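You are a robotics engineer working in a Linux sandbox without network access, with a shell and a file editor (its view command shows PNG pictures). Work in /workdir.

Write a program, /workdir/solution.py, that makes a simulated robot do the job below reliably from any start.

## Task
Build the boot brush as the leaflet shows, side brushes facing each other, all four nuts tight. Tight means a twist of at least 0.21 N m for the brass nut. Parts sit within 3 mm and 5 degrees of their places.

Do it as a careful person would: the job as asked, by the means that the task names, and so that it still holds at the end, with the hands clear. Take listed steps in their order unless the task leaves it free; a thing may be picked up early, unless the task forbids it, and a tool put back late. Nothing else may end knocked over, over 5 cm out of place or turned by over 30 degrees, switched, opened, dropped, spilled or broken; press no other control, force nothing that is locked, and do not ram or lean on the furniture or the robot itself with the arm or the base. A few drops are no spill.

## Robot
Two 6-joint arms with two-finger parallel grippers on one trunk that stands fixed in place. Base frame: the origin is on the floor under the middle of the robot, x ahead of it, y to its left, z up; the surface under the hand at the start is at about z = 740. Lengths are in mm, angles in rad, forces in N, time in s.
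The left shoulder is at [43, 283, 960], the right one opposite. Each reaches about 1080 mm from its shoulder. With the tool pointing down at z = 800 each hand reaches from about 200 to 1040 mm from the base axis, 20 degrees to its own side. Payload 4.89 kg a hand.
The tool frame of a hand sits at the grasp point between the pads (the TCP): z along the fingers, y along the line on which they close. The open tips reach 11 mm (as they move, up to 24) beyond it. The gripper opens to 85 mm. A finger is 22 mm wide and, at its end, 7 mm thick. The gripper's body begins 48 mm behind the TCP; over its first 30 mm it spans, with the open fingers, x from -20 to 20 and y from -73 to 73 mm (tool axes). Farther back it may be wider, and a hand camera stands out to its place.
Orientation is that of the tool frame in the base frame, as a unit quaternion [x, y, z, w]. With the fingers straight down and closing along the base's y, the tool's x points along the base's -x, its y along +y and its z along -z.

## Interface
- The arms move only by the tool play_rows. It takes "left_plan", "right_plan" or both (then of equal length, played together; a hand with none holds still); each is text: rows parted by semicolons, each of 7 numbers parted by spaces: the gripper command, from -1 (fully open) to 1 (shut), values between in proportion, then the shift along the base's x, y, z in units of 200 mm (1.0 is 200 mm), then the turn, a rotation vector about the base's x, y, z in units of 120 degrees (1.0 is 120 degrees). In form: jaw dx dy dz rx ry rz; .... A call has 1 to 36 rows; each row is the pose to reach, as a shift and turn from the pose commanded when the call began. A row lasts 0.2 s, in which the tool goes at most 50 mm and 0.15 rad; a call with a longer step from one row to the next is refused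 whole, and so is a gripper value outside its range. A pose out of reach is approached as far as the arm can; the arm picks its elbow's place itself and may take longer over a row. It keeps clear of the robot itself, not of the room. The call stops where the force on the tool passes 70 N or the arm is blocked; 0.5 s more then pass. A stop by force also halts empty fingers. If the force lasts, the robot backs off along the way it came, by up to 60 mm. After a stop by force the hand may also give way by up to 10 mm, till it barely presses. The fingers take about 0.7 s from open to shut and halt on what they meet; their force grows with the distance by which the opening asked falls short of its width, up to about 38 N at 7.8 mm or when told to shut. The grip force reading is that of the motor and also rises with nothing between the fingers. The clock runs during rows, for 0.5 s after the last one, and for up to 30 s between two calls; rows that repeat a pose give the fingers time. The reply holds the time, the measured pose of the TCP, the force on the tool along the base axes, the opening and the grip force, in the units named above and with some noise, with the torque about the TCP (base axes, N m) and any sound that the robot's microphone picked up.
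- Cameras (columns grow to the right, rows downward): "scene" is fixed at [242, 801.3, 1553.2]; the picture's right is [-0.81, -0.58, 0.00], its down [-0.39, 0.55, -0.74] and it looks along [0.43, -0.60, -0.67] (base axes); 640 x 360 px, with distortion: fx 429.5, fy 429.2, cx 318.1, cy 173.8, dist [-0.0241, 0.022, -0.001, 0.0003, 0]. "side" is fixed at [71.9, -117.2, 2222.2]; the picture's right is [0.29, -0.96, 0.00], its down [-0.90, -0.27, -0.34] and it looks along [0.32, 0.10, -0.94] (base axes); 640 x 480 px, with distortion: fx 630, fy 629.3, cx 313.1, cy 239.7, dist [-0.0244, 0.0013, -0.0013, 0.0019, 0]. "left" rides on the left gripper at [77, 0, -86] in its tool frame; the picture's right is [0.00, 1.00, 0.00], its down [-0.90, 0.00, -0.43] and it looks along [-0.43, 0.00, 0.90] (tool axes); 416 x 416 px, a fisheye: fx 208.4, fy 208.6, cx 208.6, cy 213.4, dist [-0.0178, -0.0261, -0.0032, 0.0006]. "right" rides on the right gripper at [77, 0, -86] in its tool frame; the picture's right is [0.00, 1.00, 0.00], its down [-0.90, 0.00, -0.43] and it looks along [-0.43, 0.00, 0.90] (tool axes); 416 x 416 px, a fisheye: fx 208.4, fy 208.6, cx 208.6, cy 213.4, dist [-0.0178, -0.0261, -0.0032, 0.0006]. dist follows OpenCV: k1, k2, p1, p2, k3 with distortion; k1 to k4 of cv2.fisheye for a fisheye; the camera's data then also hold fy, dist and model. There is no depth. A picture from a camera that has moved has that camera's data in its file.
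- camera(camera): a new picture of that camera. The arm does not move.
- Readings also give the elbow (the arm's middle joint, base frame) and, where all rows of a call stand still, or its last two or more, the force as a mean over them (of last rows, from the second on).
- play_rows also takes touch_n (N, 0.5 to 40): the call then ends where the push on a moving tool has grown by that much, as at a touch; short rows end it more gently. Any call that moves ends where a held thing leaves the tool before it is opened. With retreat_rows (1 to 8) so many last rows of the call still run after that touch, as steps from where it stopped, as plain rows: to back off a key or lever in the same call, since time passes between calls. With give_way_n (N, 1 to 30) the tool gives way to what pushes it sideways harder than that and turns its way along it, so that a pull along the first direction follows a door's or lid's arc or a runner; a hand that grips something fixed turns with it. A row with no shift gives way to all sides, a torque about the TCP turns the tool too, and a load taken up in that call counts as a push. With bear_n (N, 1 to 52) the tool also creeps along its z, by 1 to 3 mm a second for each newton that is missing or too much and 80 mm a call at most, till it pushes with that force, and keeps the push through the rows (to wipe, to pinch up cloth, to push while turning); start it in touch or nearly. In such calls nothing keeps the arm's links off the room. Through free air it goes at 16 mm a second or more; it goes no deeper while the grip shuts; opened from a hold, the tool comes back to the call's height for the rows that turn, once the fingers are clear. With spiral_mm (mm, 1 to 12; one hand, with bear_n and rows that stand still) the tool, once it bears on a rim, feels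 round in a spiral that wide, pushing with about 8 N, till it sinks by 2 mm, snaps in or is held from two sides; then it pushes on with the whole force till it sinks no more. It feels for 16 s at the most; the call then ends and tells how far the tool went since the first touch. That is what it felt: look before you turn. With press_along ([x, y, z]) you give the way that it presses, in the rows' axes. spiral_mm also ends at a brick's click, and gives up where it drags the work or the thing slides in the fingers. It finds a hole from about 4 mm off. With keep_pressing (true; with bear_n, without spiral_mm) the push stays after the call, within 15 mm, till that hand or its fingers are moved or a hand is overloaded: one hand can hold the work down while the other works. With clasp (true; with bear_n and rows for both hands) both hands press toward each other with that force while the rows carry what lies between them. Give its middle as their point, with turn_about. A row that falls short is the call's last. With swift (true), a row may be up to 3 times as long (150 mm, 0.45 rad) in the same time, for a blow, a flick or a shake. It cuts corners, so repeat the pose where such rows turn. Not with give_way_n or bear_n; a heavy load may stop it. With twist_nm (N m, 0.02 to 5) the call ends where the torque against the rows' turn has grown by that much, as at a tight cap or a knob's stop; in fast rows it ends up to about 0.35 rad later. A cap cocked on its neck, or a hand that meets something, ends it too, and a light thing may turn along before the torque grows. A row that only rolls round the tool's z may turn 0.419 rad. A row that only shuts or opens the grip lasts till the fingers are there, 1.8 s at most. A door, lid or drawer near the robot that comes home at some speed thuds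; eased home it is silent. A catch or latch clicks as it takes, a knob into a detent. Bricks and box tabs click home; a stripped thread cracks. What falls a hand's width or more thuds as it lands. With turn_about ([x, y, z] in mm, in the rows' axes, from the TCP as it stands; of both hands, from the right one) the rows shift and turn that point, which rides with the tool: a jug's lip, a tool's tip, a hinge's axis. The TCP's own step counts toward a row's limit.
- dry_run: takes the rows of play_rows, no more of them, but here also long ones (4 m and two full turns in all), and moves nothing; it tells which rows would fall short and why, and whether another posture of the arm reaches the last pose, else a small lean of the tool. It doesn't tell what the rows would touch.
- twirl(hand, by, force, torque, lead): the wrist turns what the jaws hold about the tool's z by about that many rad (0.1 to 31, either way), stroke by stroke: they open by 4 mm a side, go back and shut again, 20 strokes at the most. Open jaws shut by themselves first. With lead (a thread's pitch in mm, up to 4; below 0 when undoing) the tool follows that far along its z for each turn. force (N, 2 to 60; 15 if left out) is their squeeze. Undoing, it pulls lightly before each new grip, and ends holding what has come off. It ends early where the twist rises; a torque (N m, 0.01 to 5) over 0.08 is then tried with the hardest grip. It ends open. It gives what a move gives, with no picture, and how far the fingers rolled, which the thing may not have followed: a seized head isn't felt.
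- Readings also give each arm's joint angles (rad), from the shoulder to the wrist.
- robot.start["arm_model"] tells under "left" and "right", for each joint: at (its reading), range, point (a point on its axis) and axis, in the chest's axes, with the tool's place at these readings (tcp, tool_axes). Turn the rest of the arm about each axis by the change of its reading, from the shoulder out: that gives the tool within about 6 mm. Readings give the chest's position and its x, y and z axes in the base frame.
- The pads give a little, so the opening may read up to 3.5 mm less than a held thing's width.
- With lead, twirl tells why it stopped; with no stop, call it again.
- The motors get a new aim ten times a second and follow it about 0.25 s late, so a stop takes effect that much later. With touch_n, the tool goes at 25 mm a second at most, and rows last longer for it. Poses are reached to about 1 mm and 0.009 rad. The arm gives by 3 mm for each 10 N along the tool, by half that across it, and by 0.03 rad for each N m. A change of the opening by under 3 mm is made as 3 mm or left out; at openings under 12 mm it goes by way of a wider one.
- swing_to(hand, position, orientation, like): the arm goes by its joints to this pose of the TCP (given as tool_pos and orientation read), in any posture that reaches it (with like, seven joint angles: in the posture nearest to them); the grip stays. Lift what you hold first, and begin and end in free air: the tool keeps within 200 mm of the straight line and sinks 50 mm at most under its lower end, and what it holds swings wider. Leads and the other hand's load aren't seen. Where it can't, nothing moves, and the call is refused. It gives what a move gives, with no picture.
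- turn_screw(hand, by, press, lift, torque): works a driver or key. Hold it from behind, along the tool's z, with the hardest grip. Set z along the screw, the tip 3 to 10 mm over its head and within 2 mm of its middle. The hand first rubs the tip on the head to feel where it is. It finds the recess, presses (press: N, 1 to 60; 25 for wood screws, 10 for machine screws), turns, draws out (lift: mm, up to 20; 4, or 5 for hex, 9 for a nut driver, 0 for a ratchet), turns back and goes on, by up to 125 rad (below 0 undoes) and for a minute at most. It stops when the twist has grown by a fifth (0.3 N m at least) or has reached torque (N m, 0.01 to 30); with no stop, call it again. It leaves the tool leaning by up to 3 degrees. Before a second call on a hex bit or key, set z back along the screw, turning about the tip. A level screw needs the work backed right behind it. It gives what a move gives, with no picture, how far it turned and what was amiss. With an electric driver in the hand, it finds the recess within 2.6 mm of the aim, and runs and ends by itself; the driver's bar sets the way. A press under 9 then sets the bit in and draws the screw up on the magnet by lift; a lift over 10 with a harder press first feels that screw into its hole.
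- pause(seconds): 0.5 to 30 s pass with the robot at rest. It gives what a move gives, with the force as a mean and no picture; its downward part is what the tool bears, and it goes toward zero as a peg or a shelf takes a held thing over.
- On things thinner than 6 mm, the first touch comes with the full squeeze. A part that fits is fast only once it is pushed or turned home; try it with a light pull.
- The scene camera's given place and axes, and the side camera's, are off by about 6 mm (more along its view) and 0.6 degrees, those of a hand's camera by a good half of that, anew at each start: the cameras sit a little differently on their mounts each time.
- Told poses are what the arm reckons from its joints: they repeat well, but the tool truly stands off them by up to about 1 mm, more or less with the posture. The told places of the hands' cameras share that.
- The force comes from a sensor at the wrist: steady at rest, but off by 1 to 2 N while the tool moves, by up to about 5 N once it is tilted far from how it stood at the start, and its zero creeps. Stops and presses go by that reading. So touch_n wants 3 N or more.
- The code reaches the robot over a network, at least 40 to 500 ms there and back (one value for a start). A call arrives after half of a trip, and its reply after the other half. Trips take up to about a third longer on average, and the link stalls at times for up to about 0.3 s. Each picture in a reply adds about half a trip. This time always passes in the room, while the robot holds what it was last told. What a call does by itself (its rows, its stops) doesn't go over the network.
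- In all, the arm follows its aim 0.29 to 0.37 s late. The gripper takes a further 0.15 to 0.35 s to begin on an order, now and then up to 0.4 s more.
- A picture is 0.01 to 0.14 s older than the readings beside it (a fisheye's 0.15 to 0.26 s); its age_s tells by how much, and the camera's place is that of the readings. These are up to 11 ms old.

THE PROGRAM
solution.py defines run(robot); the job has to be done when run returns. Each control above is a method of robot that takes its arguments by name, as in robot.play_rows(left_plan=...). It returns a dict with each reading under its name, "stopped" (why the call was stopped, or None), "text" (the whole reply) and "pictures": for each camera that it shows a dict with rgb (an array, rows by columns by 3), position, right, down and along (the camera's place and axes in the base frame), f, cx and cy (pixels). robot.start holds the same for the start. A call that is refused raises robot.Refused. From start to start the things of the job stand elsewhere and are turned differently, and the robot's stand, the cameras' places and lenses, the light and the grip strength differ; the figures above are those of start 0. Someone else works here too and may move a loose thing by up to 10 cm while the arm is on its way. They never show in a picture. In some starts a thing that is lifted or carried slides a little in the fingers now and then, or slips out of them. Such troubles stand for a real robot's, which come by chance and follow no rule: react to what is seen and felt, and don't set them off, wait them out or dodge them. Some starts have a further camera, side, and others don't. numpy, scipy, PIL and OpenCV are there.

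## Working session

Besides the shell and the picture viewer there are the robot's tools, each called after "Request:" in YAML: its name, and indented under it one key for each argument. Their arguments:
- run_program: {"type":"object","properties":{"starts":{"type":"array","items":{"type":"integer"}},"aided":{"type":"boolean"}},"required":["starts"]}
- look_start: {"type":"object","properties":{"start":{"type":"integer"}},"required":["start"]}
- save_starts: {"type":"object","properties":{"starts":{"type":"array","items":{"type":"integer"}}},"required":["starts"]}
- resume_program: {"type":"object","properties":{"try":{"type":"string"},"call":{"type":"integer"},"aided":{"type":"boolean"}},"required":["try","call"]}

Start 0 reads:
time_s: 0.0
left_tool_pos: [623.6, 216.0, 1005.9]
left_orientation: [0.0, 1.0, 0.0, 0.0]
left_wrist_force: [0.0, 0.0, 0.0]
left_torque: [0.0, 0.0, 0.0]
left_finger_gap: 85.3
left_finger_force: 0.0
left_joint angles: [0.122, 0.265, 0.0, 1.621, 1.888, 1.571, 0.122]
left_elbow: [169.8, 399.0, 1370.1]
right_tool_pos: [623.8, -270.7, 1063.9]
right_orientation: [0.0, 1.0, 0.0, 0.0]
right_wrist_force: [0.0, 0.0, 0.0]
right_torque: [0.0, 0.0, 0.0]
right_finger_gap: 85.3
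right_finger_force: 0.1
right_joint angles: [0.028, 0.195, 0.0, 1.557, 1.752, 1.571, 0.028]
right_elbow: [141.9, -410.9, 1377.1]
chest position: [0.0, 0.2, 959.9]
chest axes: [[1.0, -0.0002, 0.0], [0.0002, 1.0, 0.0], [0.0, 0.0, 1.0]]
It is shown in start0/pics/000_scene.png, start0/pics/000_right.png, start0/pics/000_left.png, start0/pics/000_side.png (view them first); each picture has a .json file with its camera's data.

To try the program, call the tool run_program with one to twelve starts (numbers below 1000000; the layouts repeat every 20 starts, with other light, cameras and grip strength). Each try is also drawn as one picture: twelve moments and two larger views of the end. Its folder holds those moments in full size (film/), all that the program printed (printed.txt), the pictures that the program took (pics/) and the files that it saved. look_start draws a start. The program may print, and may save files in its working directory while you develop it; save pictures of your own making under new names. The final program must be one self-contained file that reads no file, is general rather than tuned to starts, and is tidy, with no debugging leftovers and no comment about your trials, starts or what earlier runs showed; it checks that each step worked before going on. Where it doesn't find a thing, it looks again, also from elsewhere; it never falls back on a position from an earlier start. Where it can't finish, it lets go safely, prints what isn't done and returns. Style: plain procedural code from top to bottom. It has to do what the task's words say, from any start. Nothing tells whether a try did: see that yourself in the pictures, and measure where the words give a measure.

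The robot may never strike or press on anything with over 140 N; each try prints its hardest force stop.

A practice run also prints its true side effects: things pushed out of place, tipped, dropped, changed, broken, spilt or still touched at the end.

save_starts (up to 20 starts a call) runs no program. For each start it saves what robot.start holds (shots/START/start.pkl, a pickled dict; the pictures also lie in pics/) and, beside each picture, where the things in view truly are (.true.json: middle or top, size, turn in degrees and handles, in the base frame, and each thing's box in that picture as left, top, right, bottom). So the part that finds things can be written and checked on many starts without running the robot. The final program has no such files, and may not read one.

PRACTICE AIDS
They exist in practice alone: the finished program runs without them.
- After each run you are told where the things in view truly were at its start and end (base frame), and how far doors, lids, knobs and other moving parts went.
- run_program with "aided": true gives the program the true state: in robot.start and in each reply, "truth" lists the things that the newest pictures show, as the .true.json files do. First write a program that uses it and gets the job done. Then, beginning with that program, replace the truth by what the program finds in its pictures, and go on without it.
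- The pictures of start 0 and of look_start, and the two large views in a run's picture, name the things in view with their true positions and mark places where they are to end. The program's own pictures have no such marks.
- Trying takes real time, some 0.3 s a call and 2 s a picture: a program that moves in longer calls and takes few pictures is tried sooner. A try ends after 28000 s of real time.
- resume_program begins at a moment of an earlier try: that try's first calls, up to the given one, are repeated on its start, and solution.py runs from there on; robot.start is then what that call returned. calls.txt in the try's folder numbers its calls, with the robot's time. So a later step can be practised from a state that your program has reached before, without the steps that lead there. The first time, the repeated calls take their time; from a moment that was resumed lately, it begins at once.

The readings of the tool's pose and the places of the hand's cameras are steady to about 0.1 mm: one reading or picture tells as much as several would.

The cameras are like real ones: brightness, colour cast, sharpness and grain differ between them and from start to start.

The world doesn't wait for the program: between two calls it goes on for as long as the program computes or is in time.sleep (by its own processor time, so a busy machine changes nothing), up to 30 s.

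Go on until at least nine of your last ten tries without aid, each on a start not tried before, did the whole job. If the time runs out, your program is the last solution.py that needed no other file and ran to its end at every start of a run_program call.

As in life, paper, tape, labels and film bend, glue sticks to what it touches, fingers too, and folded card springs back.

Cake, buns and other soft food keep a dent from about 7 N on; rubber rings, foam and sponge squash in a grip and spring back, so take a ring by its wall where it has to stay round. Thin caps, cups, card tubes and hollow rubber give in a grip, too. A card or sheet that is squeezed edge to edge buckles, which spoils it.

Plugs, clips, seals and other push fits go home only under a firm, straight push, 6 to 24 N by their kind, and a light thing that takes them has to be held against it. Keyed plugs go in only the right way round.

```bash
cd /workdir; ls -laR . | head -50; for f in start0/pics/*.json; do echo $f; cat $f; echo; done; nproc; free -g; python3 -c "import cv2, scipy, numpy; print(cv2.__version__, scipy.__version__, numpy.__version__)"
```

```text
.:
total 16
drwxr-xr-x  4 agent agent 4096 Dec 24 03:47 .
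drwxr-xr-x 22 root  root  4096 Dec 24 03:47 ..
drwxr-xr-x  2 agent agent 4096 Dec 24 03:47 pics
drwxr-xr-x  3 agent agent 4096 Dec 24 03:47 start0

./pics:
total 8
drwxr-xr-x 2 agent agent 4096 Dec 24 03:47 .
drwxr-xr-x 4 agent agent 4096 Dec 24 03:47 ..

./start0:
total 12
drwxr-xr-x 3 agent agent 4096 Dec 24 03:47 .
drwxr-xr-x 4 agent agent 4096 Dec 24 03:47 ..
drwxr-xr-x 2 agent agent 4096 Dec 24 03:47 pics

./start0/pics:
total 1288
drwxr-xr-x 2 agent agent   4096 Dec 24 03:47 .
drwxr-xr-x 3 agent agent   4096 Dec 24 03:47 ..
-rw-r--r-- 1 agent agent    269 Jan  1  1970 000_left.json
-rw-r--r-- 1 agent agent 243054 Jan  1  1970 000_left.png
-rw-r--r-- 1 agent agent    270 Jan  1  1970 000_right.json
-rw-r--r-- 1 agent agent 247472 Jan  1  1970 000_right.png
-rw-r--r-- 1 agent agent    273 Jan  1  1970 000_scene.json
-rw-r--r-- 1 agent agent 297842 Jan  1  1970 000_scene.png
-rw-r--r-- 1 agent agent    274 Jan  1  1970 000_side.json
-rw-r--r-- 1 agent agent 498082 Jan  1  1970 000_side.png
start0/pics/000_left.json
{"position": [546.9, 217.0, 1092.0], "right": [0.0011, 1.0, 0.0001], "down": [0.903, -0.001, 0.4296], "along": [0.4296, -0.0003, -0.903], "f": 208.4, "cx": 208.6, "cy": 213.4, "fy": 208.6, "dist": [-0.0178, -0.0261, -0.0032, 0.0006], "model": "fisheye", "age_s": 0.221}
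start0/pics/000_right.json
{"position": [546.7, -271.1, 1150.0], "right": [0.001, 1.0, -0.0009], "down": [0.9033, -0.0005, 0.429], "along": [0.429, -0.0013, -0.9033], "f": 208.4, "cx": 208.6, "cy": 213.4, "fy": 208.6, "dist": [-0.0178, -0.0261, -0.0032, 0.0006], "model": "fisheye", "age_s": 0.18}
start0/pics/000_scene.json
{"position": [242.0, 801.3, 1553.2], "right": [-0.8149, -0.5796, 0.0], "down": [-0.3892, 0.5472, -0.741], "along": [0.4295, -0.6038, -0.6715], "f": 429.5, "cx": 318.1, "cy": 173.8, "fy": 429.2, "dist": [-0.0241, 0.022, -0.001, 0.0003, 0], "model": "radial", "age_s": 0.115}
start0/pics/000_side.json
{"position": [71.9, -117.2, 2222.2], "right": [0.2884, -0.9575, 0.0], "down": [-0.9018, -0.2716, -0.3361], "along": [0.3219, 0.0969, -0.9418], "f": 630.0, "cx": 313.1, "cy": 239.7, "fy": 629.3, "dist": [-0.0244, 0.0013, -0.0013, 0.0019, 0], "model": "radial", "age_s": 0.11}
2
               total        used        free      shared  buff/cache   available
Mem:               3           0           3           0           0           3
Swap:              0           0           0
4.12.0 1.16.1 2.3.5
```

View /workdir/start0/pics/000_scene.png

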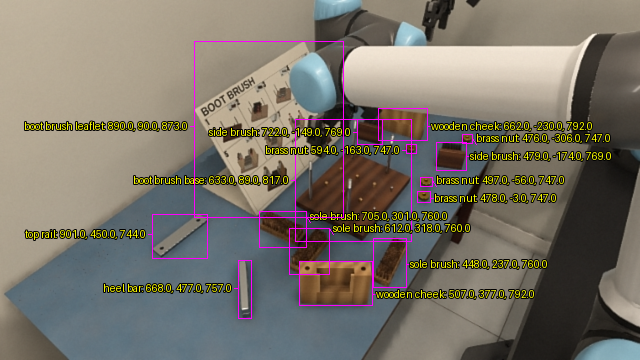

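View /workdir/start0/pics/000_right.png

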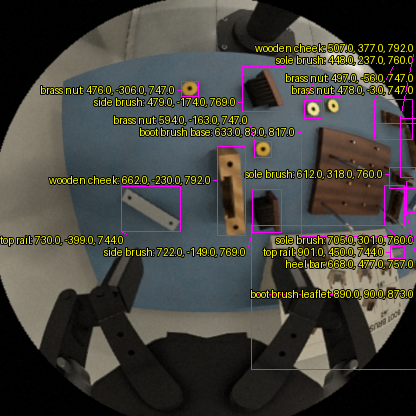

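View /workdir/start0/pics/000_left.png

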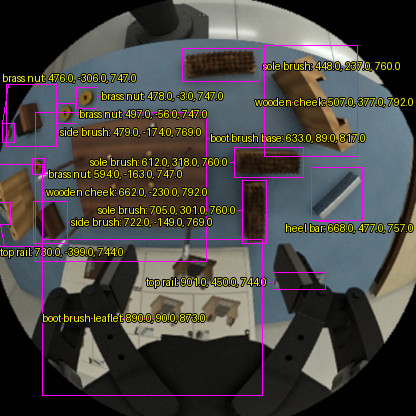

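View /workdir/start0/pics/000_side.png

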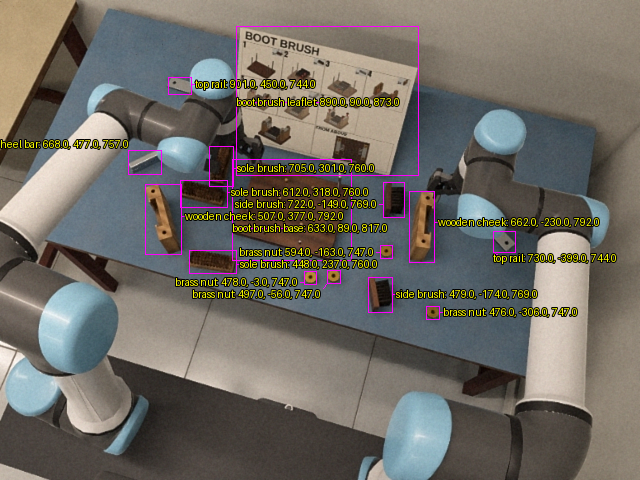

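Request:
save_starts:
  starts: [0,1,2,3,4,5,6,7,8,9,10,11,12,13,14,15,16,17,18,19]

```text
shots/0: start.pkl, pics/000_scene.true.json, pics/000_right.true.json, pics/000_left.true.json, pics/000_side.true.json
shots/1: start.pkl, pics/000_scene.true.json, pics/000_right.true.json, pics/000_left.true.json, pics/000_side.true.json
shots/2: start.pkl, pics/000_scene.true.json, pics/000_right.true.json, pics/000_left.true.json, pics/000_side.true.json
shots/3: start.pkl, pics/000_scene.true.json, pics/000_right.true.json, pics/000_left.true.json, pics/000_side.true.json
shots/4: start.pkl, pics/000_scene.true.json, pics/000_right.true.json, pics/000_left.true.json, pics/000_side.true.json
shots/5: start.pkl, pics/000_scene.true.json, pics/000_right.true.json, pics/000_left.true.json, pics/000_side.true.json
shots/6: start.pkl, pics/000_scene.true.json, pics/000_right.true.json, pics/000_left.true.json, pics/000_side.true.json
shots/7: start.pkl, pics/000_scene.true.json, pics/000_right.true.json, pics/000_left.true.json, pics/000_side.true.json
shots/8: start.pkl, pics/000_scene.true.json, pics/000_right.true.json, pics/000_left.true.json, pics/000_side.true.json
shots/9: start.pkl, pics/000_scene.true.json, pics/000_right.true.json, pics/000_left.true.json, pics/000_side.true.json
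shots/10: start.pkl, pics/000_scene.true.json, pics/000_right.true.json, pics/000_left.true.json, pics/000_side.true.json
shots/11: start.pkl, pics/000_scene.true.json, pics/000_right.true.json, pics/000_left.true.json, pics/000_side.true.json
shots/12: start.pkl, pics/000_scene.true.json, pics/000_right.true.json, pics/000_left.true.json, pics/000_side.true.json
shots/13: start.pkl, pics/000_scene.true.json, pics/000_right.true.json, pics/000_left.true.json, pics/000_side.true.json
shots/14: start.pkl, pics/000_scene.true.json, pics/000_right.true.json, pics/000_left.true.json, pics/000_side.true.json
shots/15: start.pkl, pics/000_scene.true.json, pics/000_right.true.json, pics/000_left.true.json, pics/000_side.true.json
shots/16: start.pkl, pics/000_scene.true.json, pics/000_right.true.json, pics/000_left.true.json, pics/000_side.true.json
shots/17: start.pkl, pics/000_scene.true.json, pics/000_right.true.json, pics/000_left.true.json, pics/000_side.true.json
shots/18: start.pkl, pics/000_scene.true.json, pics/000_right.true.json, pics/000_left.true.json, pics/000_side.true.json
shots/19: start.pkl, pics/000_scene.true.json, pics/000_right.true.json, pics/000_left.true.json, pics/000_side.true.json
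```

```bash
cd /workdir; ls shots/0 shots/0/pics; cat shots/0/pics/000_side.true.json; echo; python3 -c "
import pickle
d=pickle.load(open('shots/0/start.pkl','rb'))
for k,v in d.items():
    if k=='pictures':
        for c,p in v.items(): print(c,{a:(b if a!='rgb' else b.shape) for a,b in p.items()})
    else: print(k,':',v)
"
```

```text
shots/0:
pics
start.pkl

shots/0/pics:
000_left.json
000_left.png
000_left.true.json
000_right.json
000_right.png
000_right.true.json
000_scene.json
000_scene.png
000_scene.true.json
000_side.json
000_side.png
000_side.true.json
{"time_s": 0.0, "things": [{"name": "boot brush base", "centre": [633.0, 89.0, 817.0], "size": [250.0, 200.0, 154.0], "yaw": -90.0, "tilt": 0, "foot_top_z": [740.0, 894.0], "box": [232, 159, 351, 260]}, {"name": "sole brush", "centre": [448.0, 237.0, 760.0], "size": [110.0, 36.0, 41.0], "yaw": 97.0, "tilt": 0, "foot_top_z": [740.0, 781.0], "box": [189, 250, 236, 273]}, {"name": "sole brush", "centre": [612.0, 318.0, 760.0], "size": [110.0, 36.0, 41.0], "yaw": -88.0, "tilt": 0, "foot_top_z": [740.0, 781.0], "box": [180, 180, 227, 207]}, {"name": "sole brush", "centre": [705.0, 301.0, 760.0], "size": [110.0, 36.0, 41.0], "yaw": 5.0, "tilt": 0, "foot_top_z": [740.0, 781.0], "box": [209, 146, 233, 186]}, {"name": "heel bar", "centre": [668.0, 477.0, 757.0], "size": [120.0, 16.0, 34.0], "yaw": 135.0, "tilt": 0, "foot_top_z": [740.0, 774.0], "box": [128, 150, 161, 174]}, {"name": "wooden cheek", "centre": [662.0, -230.0, 792.0], "size": [32.0, 140.0, 105.0], "yaw": 98.0, "tilt": 0, "foot_top_z": [740.0, 845.0], "box": [409, 191, 434, 262]}, {"name": "side brush", "centre": [479.0, -174.0, 769.0], "size": [44.0, 72.0, 59.0], "yaw": 114.0, "tilt": 0, "foot_top_z": [740.0, 799.0], "box": [368, 277, 392, 312]}, {"name":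 "top rail", "centre": [730.0, -399.0, 744.0], "size": [32.0, 140.0, 8.0], "yaw": -35.0, "tilt": 0, "foot_top_z": [740.0, 748.0], "box": [493, 231, 515, 252]}, {"name": "wooden cheek", "centre": [507.0, 377.0, 792.0], "size": [32.0, 140.0, 105.0], "yaw": -55.0, "tilt": 0, "foot_top_z": [740.0, 845.0], "box": [145, 184, 181, 254]}, {"name": "side brush", "centre": [722.0, -149.0, 769.0], "size": [44.0, 72.0, 59.0], "yaw": 103.0, "tilt": 0, "foot_top_z": [740.0, 799.0], "box": [383, 182, 404, 217]}, {"name": "top rail", "centre": [901.0, 450.0, 744.0], "size": [32.0, 140.0, 8.0], "yaw": 177.0, "tilt": 0, "foot_top_z": [740.0, 748.0], "box": [168, 77, 191, 94]}, {"name": "brass nut", "centre": [476.0, -306.0, 747.0], "size": [30.0, 30.0, 14.0], "yaw": 42.0, "tilt": 0, "foot_top_z": [740.0, 754.0], "box": [426, 306, 439, 319]}, {"name": "brass nut", "centre": [594.0, -163.0, 747.0], "size": [30.0, 30.0, 14.0], "yaw": -101.0, "tilt": 0, "foot_top_z": [740.0, 754.0], "box": [380, 245, 392, 258]}, {"name": "brass nut", "centre": [478.0, -3.0, 747.0], "size": [30.0, 30.0, 14.0], "yaw": -80.0, "tilt": 0, "foot_top_z": [740.0, 754.0], "box": [304, 271, 316, 284]}, {"name": "brass nut", "centre": [497.0, -56.0, 747.0], "size": [30.0, 30.0, 14.0], "yaw": -21.0, "tilt": 0, "foot_top_z": [740.0, 754.0], "box": [327, 270, 340, 283]}, {"name": "boot brush leaflet", "centre": [890.0, 90.0, 873.0], "size": [420.0, 193.0, 265.0], "yaw": -89.0, "tilt": 0, "foot_top_z": [740.0, 1005.0], "box": [236, 26, 418, 175]}]}
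stopped : None
text : time_s: 0.0
left_tool_pos: [623.6, 216.0, 1005.9]
left_orientation: [0.0, 1.0, 0.0, 0.0]
left_wrist_force: [0.0, 0.0, 0.0]
left_torque: [0.0, 0.0, 0.0]
left_finger_gap: 85.3
left_finger_force: 0.0
left_joint angles: [0.122, 0.265, 0.0, 1.621, 1.888, 1.571, 0.122]
left_elbow: [169.8, 399.0, 1370.1]
right_tool_pos: [623.8, -270.7, 1063.9]
right_orientation: [0.0, 1.0, 0.0, 0.0]
right_wrist_force: [0.0, 0.0, 0.0]
right_torque: [0.0, 0.0, 0.0]
right_finger_gap: 85.3
right_finger_force: 0.1
right_joint angles: [0.028, 0.195, 0.0, 1.557, 1.752, 1.571, 0.028]
right_elbow: [141.9, -410.9, 1377.1]
chest position: [0.0, 0.2, 959.9]
chest axes: [[1.0, -0.0002, 0.0], [0.0002, 1.0, 0.0], [0.0, 0.0, 1.0]]
time_s : 0.0
left_tool_pos : [623.6, 216.0, 1005.9]
left_orientation : [0.0, 1.0, 0.0, 0.0]
left_wrist_force : [0.0, 0.0, 0.0]
left_torque : [0.0, 0.0, 0.0]
left_finger_gap : 85.3
left_finger_force : 0.0
left_joint angles : [0.122, 0.265, 0.0, 1.621, 1.888, 1.571, 0.122]
left_elbow : [169.8, 399.0, 1370.1]
right_tool_pos : [623.8, -270.7, 1063.9]
right_orientation : [0.0, 1.0, 0.0, 0.0]
right_wrist_force : [0.0, 0.0, 0.0]
right_torque : [0.0, 0.0, 0.0]
right_finger_gap : 85.3
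right_finger_force : 0.1
right_joint angles : [0.028, 0.195, 0.0, 1.557, 1.752, 1.571, 0.028]
right_elbow : [141.9, -410.9, 1377.1]
chest position : [0.0, 0.2, 959.9]
chest axes : [[1.0, -0.0002, 0.0], [0.0002, 1.0, 0.0], [0.0, 0.0, 1.0]]
scene {'position': array([ 242. ,  801.3, 1553.2]), 'right': array([-0.8149, -0.5796,  0.    ]), 'down': array([-0.3892,  0.5472, -0.741 ]), 'along': array([ 0.4295, -0.6038, -0.6715]), 'f': 429.5, 'cx': 318.1, 'cy': 173.8, 'fy': 429.2, 'dist': array([-0.0241,  0.022 , -0.001 ,  0.0003,  0.    ]), 'model': 'radial', 'age_s': 0.115, 'rgb': (360, 640, 3)}
right {'position': array([ 546.7, -271.1, 1150. ]), 'right': array([ 1.e-03,  1.e+00, -9.e-04]), 'down': array([ 9.033e-01, -5.000e-04,  4.290e-01]), 'along': array([ 0.429 , -0.0013, -0.9033]), 'f': 208.4, 'cx': 208.6, 'cy': 213.4, 'fy': 208.6, 'dist': array([-0.0178, -0.0261, -0.0032,  0.0006]), 'model': 'fisheye', 'age_s': 0.18, 'rgb': (416, 416, 3)}
left {'position': array([ 546.9,  217. , 1092. ]), 'right': array([1.1e-03, 1.0e+00, 1.0e-04]), 'down': array([ 0.903 , -0.001 ,  0.4296]), 'along': array([ 4.296e-01, -3.000e-04, -9.030e-01]), 'f': 208.4, 'cx': 208.6, 'cy': 213.4, 'fy': 208.6, 'dist': array([-0.0178, -0.0261, -0.0032,  0.0006]), 'model': 'fisheye', 'age_s': 0.221, 'rgb': (416, 416, 3)}
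side {'position': array([  71.9, -117.2, 2222.2]), 'right': array([ 0.2884, -0.9575,  0.    ]), 'down': array([-0.9018, -0.2716, -0.3361]), 'along': array([ 0.3219,  0.0969, -0.9418]), 'f': 630.0, 'cx': 313.1, 'cy': 239.7, 'fy': 629.3, 'dist': array([-0.0244,  0.0013, -0.0013,  0.0019,  0.    ]), 'model': 'radial', 'age_s': 0.11, 'rgb': (480, 640, 3)}
arm_model : {'left': {'at': [0.12165, 0.26616, 0.0, 1.62159, 1.88775, 1.57097, 0.1213], 'range': [[-2.96706, 2.96706], [-1.65806, 1.95477], [0.0, 0.0], [0.03491, 2.86234], [-1.15192, 4.76475], [-2.96706, 2.96706], [-3.05433, 3.05433]], 'point': [[60.0, 420.0, 0.0], [43.3, 283.0, 0.0], [43.3, 283.0, 0.0], [170.1, 399.5, 410.0], [539.8, 354.3, 287.8], [524.4, 228.3, 287.8], [623.7, 216.2, 187.8]], 'axis': [[0.0, 0.0, -1.0], [0.1213, 0.9926, 0.0], [0.0, 0.0, 0.0], [0.1213, 0.9926, 0.0], [-0.1213, -0.9926, 0.0], [0.9926, -0.1213, 0.0], [0.0, -0.0002, 1.0]], 'slides': [False, False, False, False, False, False, False], 'tcp': [623.7, 216.2, 45.8], 'tool_axes': [[-1.0, 0.0002, 0.0], [0.0002, 1.0, 0.0002], [0.0, 0.0002, -1.0]]}, 'right': {'at': [0.02793, 0.1953, 0.0, 1.55753, 1.75249, 1.57149, 0.0281], 'range': [[-2.96706, 2.96706], [-1.65806, 1.95477], [0.0, 0.0], [0.03491, 2.86234], [-1.15192, 4.76475], [-2.96706, 2.96706], [-3.05433, 3.05433]], 'point': [[60.0, -420.0, 0.0], [56.2, -282.1, 0.0], [56.2, -282.1, 0.0], [142.3, -410.7, 416.9], [527.6, -399.9, 346.0], [524.1, -273.0, 346.0], [624.0, -270.3, 245.9]], 'axis': [[0.0, 0.0, 1.0], [-0.0279, 0.9996, 0.0], [0.0, 0.0, 0.0], [-0.0279, 0.9996, 0.0], [0.0279, -0.9996, 0.0], [-0.9996, -0.0279, 0.0004], [-0.0004, -0.0007, -1.0]], 'slides': [False, False, False, False, False, False, False], 'tcp': [624.0, -270.4, 103.9], 'tool_axes': [[-1.0, 0.0002, 0.0004], [0.0002, 1.0, -0.0007],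 [-0.0004, -0.0007, -1.0]]}}
```

```bash
cd /workdir; mkdir -p dev; cat > dev/truth.py <<'E'
import json,glob,pickle,sys
def things(s):
    out={}
    for f in glob.glob(f'/workdir/shots/{s}/pics/*.true.json'):
        for t in json.load(open(f))['things']:
            out[(t['name'],tuple(t['centre']))]=t
    return sorted(out.values(),key=lambda t:t['name'])
if __name__=='__main__':
  for s in range(20):
    d=pickle.load(open(f'/workdir/shots/{s}/start.pkl','rb'))
    print('==',s,list(d['pictures']),d['left_tool_pos'],d['right_tool_pos'],d['chest position'])
    for t in things(s):
        print('  ',t['name'],t['centre'],t['size'],t['yaw'],t['tilt'],t['foot_top_z'],{k:v for k,v in t.items() if k not in('name','centre','size','yaw','tilt','foot_top_z','box')} or '')
E
python3 dev/truth.py | head -150
```

```text
== 0 ['scene', 'right', 'left', 'side'] [623.6, 216.0, 1005.9] [623.8, -270.7, 1063.9] [0.0, 0.2, 959.9]
   boot brush base [633.0, 89.0, 817.0] [250.0, 200.0, 154.0] -90.0 0 [740.0, 894.0] 
   boot brush leaflet [890.0, 90.0, 873.0] [420.0, 193.0, 265.0] -89.0 0 [740.0, 1005.0] 
   brass nut [476.0, -306.0, 747.0] [30.0, 30.0, 14.0] 42.0 0 [740.0, 754.0] 
   brass nut [594.0, -163.0, 747.0] [30.0, 30.0, 14.0] -101.0 0 [740.0, 754.0] 
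   brass nut [478.0, -3.0, 747.0] [30.0, 30.0, 14.0] -80.0 0 [740.0, 754.0] 
   brass nut [497.0, -56.0, 747.0] [30.0, 30.0, 14.0] -21.0 0 [740.0, 754.0] 
   heel bar [668.0, 477.0, 757.0] [120.0, 16.0, 34.0] 135.0 0 [740.0, 774.0] 
   side brush [479.0, -174.0, 769.0] [44.0, 72.0, 59.0] 114.0 0 [740.0, 799.0] 
   side brush [722.0, -149.0, 769.0] [44.0, 72.0, 59.0] 103.0 0 [740.0, 799.0] 
   sole brush [448.0, 237.0, 760.0] [110.0, 36.0, 41.0] 97.0 0 [740.0, 781.0] 
   sole brush [612.0, 318.0, 760.0] [110.0, 36.0, 41.0] -88.0 0 [740.0, 781.0] 
   sole brush [705.0, 301.0, 760.0] [110.0, 36.0, 41.0] 5.0 0 [740.0, 781.0] 
   top rail [730.0, -399.0, 744.0] [32.0, 140.0, 8.0] -35.0 0 [740.0, 748.0] 
   top rail [901.0, 450.0, 744.0] [32.0, 140.0, 8.0] 177.0 0 [740.0, 748.0] 
   wooden cheek [662.0, -230.0, 792.0] [32.0, 140.0, 105.0] 98.0 0 [740.0, 845.0] 
   wooden cheek [507.0, 377.0, 792.0] [32.0, 140.0, 105.0] -55.0 0 [740.0, 845.0] 
== 1 ['scene', 'right', 'left', 'side'] [599.0, 71.3, 1039.5] [614.8, -476.0, 1006.4] [-0.1, -0.2, 959.8]
   boot brush base [575.0, -68.0, 817.0] [250.0, 200.0, 154.0] -88.0 0 [740.0, 894.0] 
   boot brush leaflet [962.0, -44.0, 873.0] [420.0, 193.0, 265.0] -86.0 0 [740.0, 1005.0] 
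   brass nut [566.0, -259.0, 747.0] [30.0, 30.0, 14.0] 3.0 0 [740.0, 754.0] 
   brass nut [751.0, -341.0, 747.0] [30.0, 30.0, 14.0] 137.0 0 [740.0, 754.0] 
   brass nut [483.0, -315.0, 747.0] [30.0, 30.0, 14.0] -63.0 0 [740.0, 754.0] 
   brass nut [751.0, -284.0, 747.0] [30.0, 30.0, 14.0] -13.0 0 [740.0, 754.0] 
   heel bar [647.0, 393.0, 757.0] [120.0, 16.0, 34.0] -167.0 0 [740.0, 774.0] 
   side brush [635.0, -402.0, 769.0] [44.0, 72.0, 59.0] 7.0 0 [740.0, 799.0] 
   side brush [737.0, -145.0, 769.0] [44.0, 72.0, 59.0] 31.0 0 [740.0, 799.0] 
   sole brush [469.0, 107.0, 760.0] [110.0, 36.0, 41.0] 179.0 0 [740.0, 781.0] 
   sole brush [590.0, 160.0, 760.0] [110.0, 36.0, 41.0] -77.0 0 [740.0, 781.0] 
   sole brush [491.0, 262.0, 760.0] [110.0, 36.0, 41.0] -64.0 0 [740.0, 781.0] 
   top rail [772.0, -514.0, 744.0] [32.0, 140.0, 8.0] 52.0 0 [740.0, 748.0] 
   top rail [663.0, 283.0, 744.0] [32.0, 140.0, 8.0] -62.0 0 [740.0, 748.0] 
   wooden cheek [498.0, -456.0, 792.0] [32.0, 140.0, 105.0] 111.0 0 [740.0, 845.0] 
   wooden cheek [793.0, 147.0, 792.0] [32.0, 140.0, 105.0] -9.0 0 [740.0, 845.0] 
== 2 ['scene', 'right', 'left', 'side'] [532.5, 175.0, 1030.4] [617.5, -290.0, 1020.7] [0.1, -0.1, 960.1]
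   boot brush base [475.0, 80.0, 817.0] [250.0, 200.0, 154.0] -90.0 0 [740.0, 894.0] 
   boot brush leaflet [806.0, 52.0, 873.0] [420.0, 193.0, 265.0] -87.0 0 [740.0, 1005.0] 
   brass nut [311.0, -67.0, 747.0] [30.0, 30.0, 14.0] -22.0 0 [740.0, 754.0] 
   brass nut [627.0, -138.0, 747.0] [30.0, 30.0, 14.0] -95.0 0 [740.0, 754.0] 
   brass nut [487.0, -230.0, 747.0] [30.0, 30.0, 14.0] -22.0 0 [740.0, 754.0] 
   brass nut [284.0, -133.0, 747.0] [30.0, 30.0, 14.0] 19.0 0 [740.0, 754.0] 
   heel bar [346.0, 301.0, 757.0] [120.0, 16.0, 34.0] 84.0 0 [740.0, 774.0] 
   side brush [351.0, -222.0, 769.0] [44.0, 72.0, 59.0] -84.0 0 [740.0, 799.0] 
   side brush [673.0, -255.0, 769.0] [44.0, 72.0, 59.0] -35.0 0 [740.0, 799.0] 
   sole brush [299.0, 30.0, 760.0] [110.0, 36.0, 41.0] 66.0 0 [740.0, 781.0] 
   sole brush [435.0, 323.0, 760.0] [110.0, 36.0, 41.0] -75.0 0 [740.0, 781.0] 
   sole brush [531.0, 278.0, 760.0] [110.0, 36.0, 41.0] 101.0 0 [740.0, 781.0] 
   top rail [404.0, -315.0, 744.0] [32.0, 140.0, 8.0] 106.0 0 [740.0, 748.0] 
   top rail [635.0, 562.0, 744.0] [32.0, 140.0, 8.0] 77.0 0 [740.0, 748.0] 
   wooden cheek [474.0, -111.0, 792.0] [32.0, 140.0, 105.0] -62.0 0 [740.0, 845.0] 
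   wooden cheek [562.0, 437.0, 792.0] [32.0, 140.0, 105.0] 95.0 0 [740.0, 845.0] 
== 3 ['scene', 'right', 'left', 'side'] [551.8, 228.9, 987.8] [676.9, -355.4, 1027.6] [-0.0, -0.1, 959.8]
   boot brush base [579.0, 67.0, 817.0] [250.0, 200.0, 154.0] 78.0 0 [740.0, 894.0] 
   boot brush leaflet [844.0, 129.0, 873.0] [420.0, 193.0, 265.0] -86.0 0 [740.0, 1005.0] 
   brass nut [412.0, -23.0, 747.0] [30.0, 30.0, 14.0] 89.0 0 [740.0, 754.0] 
   brass nut [375.0, -126.0, 747.0] [30.0, 30.0, 14.0] 5.0 0 [740.0, 754.0] 
   brass nut [389.0, -195.0, 747.0] [30.0, 30.0, 14.0] 48.0 0 [740.0, 754.0] 
   brass nut [515.0, -233.0, 747.0] [30.0, 30.0, 14.0] -129.0 0 [740.0, 754.0] 
   heel bar [733.0, 448.0, 757.0] [120.0, 16.0, 34.0] 13.0 0 [740.0, 774.0] 
   side brush [539.0, -148.0, 769.0] [44.0, 72.0, 59.0] -45.0 0 [740.0, 799.0] 
   side brush [652.0, -132.0, 769.0] [44.0, 72.0, 59.0] -14.0 0 [740.0, 799.0] 
   sole brush [393.0, 234.0, 760.0] [110.0, 36.0, 41.0] 82.0 0 [740.0, 781.0] 
   sole brush [418.0, 402.0, 760.0] [110.0, 36.0, 41.0] 51.0 0 [740.0, 781.0] 
   sole brush [617.0, 323.0, 760.0] [110.0, 36.0, 41.0] 55.0 0 [740.0, 781.0] 
   top rail [511.0, -390.0, 744.0] [32.0, 140.0, 8.0] -126.0 0 [740.0, 748.0] 
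   top rail [540.0, 458.0, 744.0] [32.0, 140.0, 8.0] -41.0 0 [740.0, 748.0] 
   wooden cheek [744.0, -222.0, 792.0] [32.0, 140.0, 105.0] -82.0 0 [740.0, 845.0] 
   wooden cheek [537.0, 629.0, 792.0] [32.0, 140.0, 105.0] -63.0 0 [740.0, 845.0] 
== 4 ['scene', 'right', 'left', 'side'] [559.0, 48.2, 1069.3] [509.3, -374.3, 1055.7] [0.0, 0.0, 960.0]
   boot brush base [485.0, -58.0, 817.0] [250.0, 200.0, 154.0] -90.0 0 [740.0, 894.0] 
   boot brush leaflet [820.0, -7.0, 873.0] [420.0, 193.0, 265.0] -90.0 0 [740.0, 1005.0] 
   brass nut [632.0, -24.0, 747.0] [30.0, 30.0, 14.0] -136.0 0 [740.0, 754.0] 
   brass nut [444.0, -379.0, 747.0] [30.0, 30.0, 14.0] 122.0 0 [740.0, 754.0] 
   brass nut [663.0, -237.0, 747.0] [30.0, 30.0, 14.0] 131.0 0 [740.0, 754.0] 
   brass nut [623.0, -84.0, 747.0] [30.0, 30.0, 14.0] 49.0 0 [740.0, 754.0] 
   heel bar [578.0, 144.0, 757.0] [120.0, 16.0, 34.0] 73.0 0 [740.0, 774.0] 
   side brush [415.0, -259.0, 769.0] [44.0, 72.0, 59.0] 116.0 0 [740.0, 799.0] 
   side brush [521.0, -275.0, 769.0] [44.0, 72.0, 59.0] 100.0 0 [740.0, 799.0] 
   sole brush [307.0, 169.0, 760.0] [110.0, 36.0, 41.0] -51.0 0 [740.0, 781.0] 
   sole brush [602.0, 248.0, 760.0] [110.0, 36.0, 41.0] -176.0 0 [740.0, 781.0] 
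   sole brush [437.0, 357.0, 760.0] [110.0, 36.0, 41.0] 114.0 0 [740.0, 781.0] 
   top rail [566.0, -509.0, 744.0] [32.0, 140.0, 8.0] -99.0 0 [740.0, 748.0] 
   top rail [543.0, 525.0, 744.0] [32.0, 140.0, 8.0] -164.0 0 [740.0, 748.0] 
   wooden cheek [608.0, -395.0, 792.0] [32.0, 140.0, 105.0] -73.0 0 [740.0, 845.0] 
   wooden cheek [414.0, 175.0, 792.0] [32.0, 140.0, 105.0] -4.0 0 [740.0, 845.0] 
== 5 ['scene', 'right', 'left', 'side'] [639.2, 235.3, 1072.4] [527.2, -189.5, 994.5] [-0.1, -0.2, 960.1]
   boot brush base [575.0, 80.0, 817.0] [250.0, 200.0, 154.0] -90.0 0 [740.0, 894.0] 
   boot brush leaflet [915.0, 50.0, 873.0] [420.0, 193.0, 265.0] -89.0 0 [740.0, 1005.0] 
   brass nut [425.0, -69.0, 747.0] [30.0, 30.0, 14.0] 152.0 0 [740.0, 754.0] 
   brass nut [607.0, -373.0, 747.0] [30.0, 30.0, 14.0] -5.0 0 [740.0, 754.0] 
   brass nut [685.0, -195.0, 747.0] [30.0, 30.0, 14.0] -102.0 0 [740.0, 754.0] 
   brass nut [667.0, -328.0, 747.0] [30.0, 30.0, 14.0] 65.0 0 [740.0, 754.0] 
   heel bar [560.0, 452.0, 757.0] [120.0, 16.0, 34.0] 168.0 0 [740.0, 774.0] 
   side brush [734.0, 169.0, 769.0] [44.0, 72.0, 59.0] 15.0 0 [740.0, 799.0] 
   side brush [467.0, -331.0, 769.0] [44.0, 72.0, 59.0] -39.0 0 [740.0, 799.0] 
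   sole brush [556.0, 335.0, 760.0] [110.0, 36.0, 41.0] -90.0 0 [740.0, 781.0] 
   sole brush [407.0, 171.0, 760.0] [110.0, 36.0, 41.0] -53.0 0 [740.0, 781.0] 
   sole brush [429.0, 300.0, 760.0] [110.0, 36.0, 41.0] -107.0 0 [740.0, 781.0] 
   top rail [452.0, -178.0, 744.0] [32.0, 140.0, 8.0] -148.0 0 [740.0, 748.0] 
   top rail [670.0, 332.0, 744.0] [32.0, 140.0, 8.0] -48.0 0 [740.0, 748.0] 
   wooden cheek [564.0, -190.0, 792.0] [32.0, 140.0, 105.0] -173.0 0 [740.0, 845.0] 
   wooden cheek [626.0, 562.0, 792.0] [32.0, 140.0, 105.0] 59.0 0 [740.0, 845.0] 
== 6 ['scene', 'right', 'left', 'side'] [637.3, 249.2, 1026.3] [524.4, -197.1, 1085.7] [0.1, -0.0, 960.0]
   boot brush base [470.0, 105.0, 817.0] [250.0, 200.0, 154.0] -89.0 0 [740.0, 894.0] 
   boot brush leaflet [814.0, 94.0, 873.0] [420.0, 193.0, 265.0] -92.0 0 [740.0, 1005.0] 
   brass nut [498.0, -290.0, 747.0] [30.0, 30.0, 14.0] 143.0 0 [740.0, 754.0] 
   brass nut [505.0, -182.0, 747.0] [30.0, 30.0, 14.0] -53.0 0 [740.0, 754.0] 
   brass nut [397.0, -103.0, 747.0] [30.0, 30.0, 14.0] 94.0 0 [740.0, 754.0] 
   brass nut [655.0, -2.0, 747.0] [30.0, 30.0, 14.0] 116.0 0 [740.0, 754.0] 
   heel bar [717.0, 404.0, 757.0] [120.0, 16.0, 34.0] -57.0 0 [740.0, 774.0] 
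   side brush [587.0, -86.0, 769.0] [44.0, 72.0, 59.0] -53.0 0 [740.0, 799.0] 
   side brush [397.0, -187.0, 769.0] [44.0, 72.0, 59.0] -144.0 0 [740.0, 799.0] 
   sole brush [296.0, 178.0, 760.0] [110.0, 36.0, 41.0] -148.0 0 [740.0, 781.0] 
   sole brush [462.0, 364.0, 760.0] [110.0, 36.0, 41.0] 120.0 0 [740.0, 781.0] 
   sole brush [355.0, 317.0, 760.0] [110.0, 36.0, 41.0] -121.0 0 [740.0, 781.0] 
   top rail [478.0, -393.0, 744.0] [32.0, 140.0, 8.0] -79.0 0 [740.0, 748.0] 
   top rail [654.0, 241.0, 744.0] [32.0, 140.0, 8.0] 17.0 0 [740.0, 748.0] 
   wooden cheek [624.0, -276.0, 792.0] [32.0, 140.0, 105.0] 27.0 0 [740.0, 845.0] 
   wooden cheek [536.0, 517.0, 792.0] [32.0, 140.0, 105.0] -28.0 0 [740.0, 845.0] 
== 7 ['scene', 'right', 'left', 'side'] [559.9, 20.6, 1078.5] [433.1, -477.4, 1004.0] [0.1, -0.0, 959.8]
   boot brush base [525.0, -70.0, 817.0] [250.0, 200.0, 154.0] -90.0 0 [740.0, 894.0] 
   boot brush leaflet [872.0, -112.0, 873.0] [420.0, 193.0, 265.0] -92.0 0 [740.0, 1005.0] 
   brass nut [444.0, -234.0, 747.0] [30.0, 30.0, 14.0] -67.0 0 [740.0, 754.0] 
   brass nut [360.0, -348.0, 747.0] [30.0, 30.0, 14.0] 173.0 0 [740.0, 754.0] 
   brass nut [662.0, -86.0, 747.0] [30.0, 30.0, 14.0] 114.0 0 [740.0, 754.0] 
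   brass nut [482.0, -398.0, 747.0] [30.0, 30.0, 14.0] 93.0 0 [740.0, 754.0] 
   heel bar [732.0, 186.0, 757.0] [120.0, 16.0, 34.0] 11.0 0 [740.0, 774.0] 
   side brush [676.0, -287.0, 769.0] [44.0, 72.0, 59.0] -67.0 0 [740.0, 799.0] 
   side brush [499.0, -560.0, 769.0] [44.0, 72.0, 59.0] 119.0 0 [740.0, 799.0] 
   sole brush [683.0, 305.0, 760.0] [110.0, 36.0, 41.0] 76.0 0 [740.0, 781.0] 
   sole brush [494.0, 127.0, 760.0] [110.0, 36.0, 41.0] -131.0 0 [740.0, 781.0] 
   sole brush [604.0, 146.0, 760.0] [110.0, 36.0, 41.0] -67.0 0 [740.0, 781.0] 
   top rail [662.0, -519.0, 744.0] [32.0, 140.0, 8.0] -164.0 0 [740.0, 748.0] 
   top rail [558.0, 415.0, 744.0] [32.0, 140.0, 8.0] -53.0 0 [740.0, 748.0] 
   wooden cheek [610.0, -371.0, 792.0] [32.0, 140.0, 105.0] 84.0 0 [740.0, 845.0] 
   wooden cheek [359.0, 117.0, 792.0] [32.0, 140.0, 105.0] -163.0 0 [740.0, 845.0] 
== 8 ['scene', 'right', 'left', 'side'] [629.1, 311.4, 1043.0] [552.4, -219.6, 1076.7] [0.0, 0.1, 960.2]
   boot brush base [682.0, 106.0, 817.0] [250.0, 200.0, 154.0] 91.0 0 [740.0, 894.0] 
   brass nut [668.0, -193.0, 747.0] [30.0, 30.0, 14.0] 25.0 0 [740.0, 754.0] 
   brass nut [475.0, -54.0, 747.0] [30.0, 30.0, 14.0] 63.0 0 [740.0, 754.0] 
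   brass nut [476.0, -339.0, 747.0] [30.0, 30.0, 14.0] 52.0 0 [740.0, 754.0] 
   brass nut [538.0, -10.0, 747.0] [30.0, 30.0, 14.0] 165.0 0 [740.0, 754.0] 
   heel bar [792.0, 448.0, 757.0] [120.0, 16.0, 34.0] -27.0 0 [740.0, 774.0] 
   side brush [655.0, -97.0, 769.0] [44.0, 72.0, 59.0] -165.0 0 [740.0, 799.0] 
   side brush [560.0, -187.0, 769.0] [44.0, 72.0, 59.0] 2.0 0 [740.0, 799.0] 
   sole brush [499.0, 146.0, 760.0] [110.0, 36.0, 41.0] -11.0 0 [740.0, 781.0] 
   sole brush [639.0, 422.0, 760.0] [110.0, 36.0, 41.0] -169.0 0 [740.0, 781.0] 
   sole brush [747.0, 315.0, 760.0] [110.0, 36.0, 41.0] -98.0 0 [740.0, 781.0] 
   top rail [794.0, -310.0, 744.0] [32.0, 140.0, 8.0] -149.0 0 [740.0, 748.0] 
   top rail [489.0, 490.0, 744.0] [32.0, 140.0, 8.0] 67.0 0 [740.0, 748.0] Traceback (most recent call last):
  File "/workdir/dev/truth.py", line 13, in <module>
    print('  ',t['name'],t['centre'],t['size'],t['yaw'],t['tilt'],t['foot_top_z'],{k:v for k,v in t.items() if k not in('name','centre','size','yaw','tilt','foot_top_z','box')} or '')
    ~~~~~^^^^^^^^^^^^^^^^^^^^^^^^^^^^^^^^^^^^^^^^^^^^^^^^^^^^^^^^^^^^^^^^^^^^^^^^^^^^^^^^^^^^^^^^^^^^^^^^^^^^^^^^^^^^^^^^^^^^^^^^^^^^^^^^^^^^^^^^^^^^^^^^^^^^^^^^^^^^^^^^^^^^^^^^^^^^^^
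BrokenPipeError: [Errno 32] Broken pipe
```

```bash
cd /workdir; python3 -c "
from PIL import Image
import numpy as np
ims=[Image.open(f'shots/{s}/pics/000_side.png').convert('RGB') for s in range(20)]
print([i.size for i in ims])
W=Image.new('RGB',(1920,1440))
for k in range(9): W.paste(ims[k],(640*(k%3),480*(k//3)))
W.save('dev/m.png')
"
```

```text
[(640, 480), (640, 480), (640, 480), (640, 480), (640, 480), (640, 480), (640, 480), (640, 480), (640, 480), (640, 480), (640, 480), (640, 480), (640, 480), (640, 480), (640, 480), (640, 480), (640, 480), (640, 480), (640, 480), (640, 480)]
```

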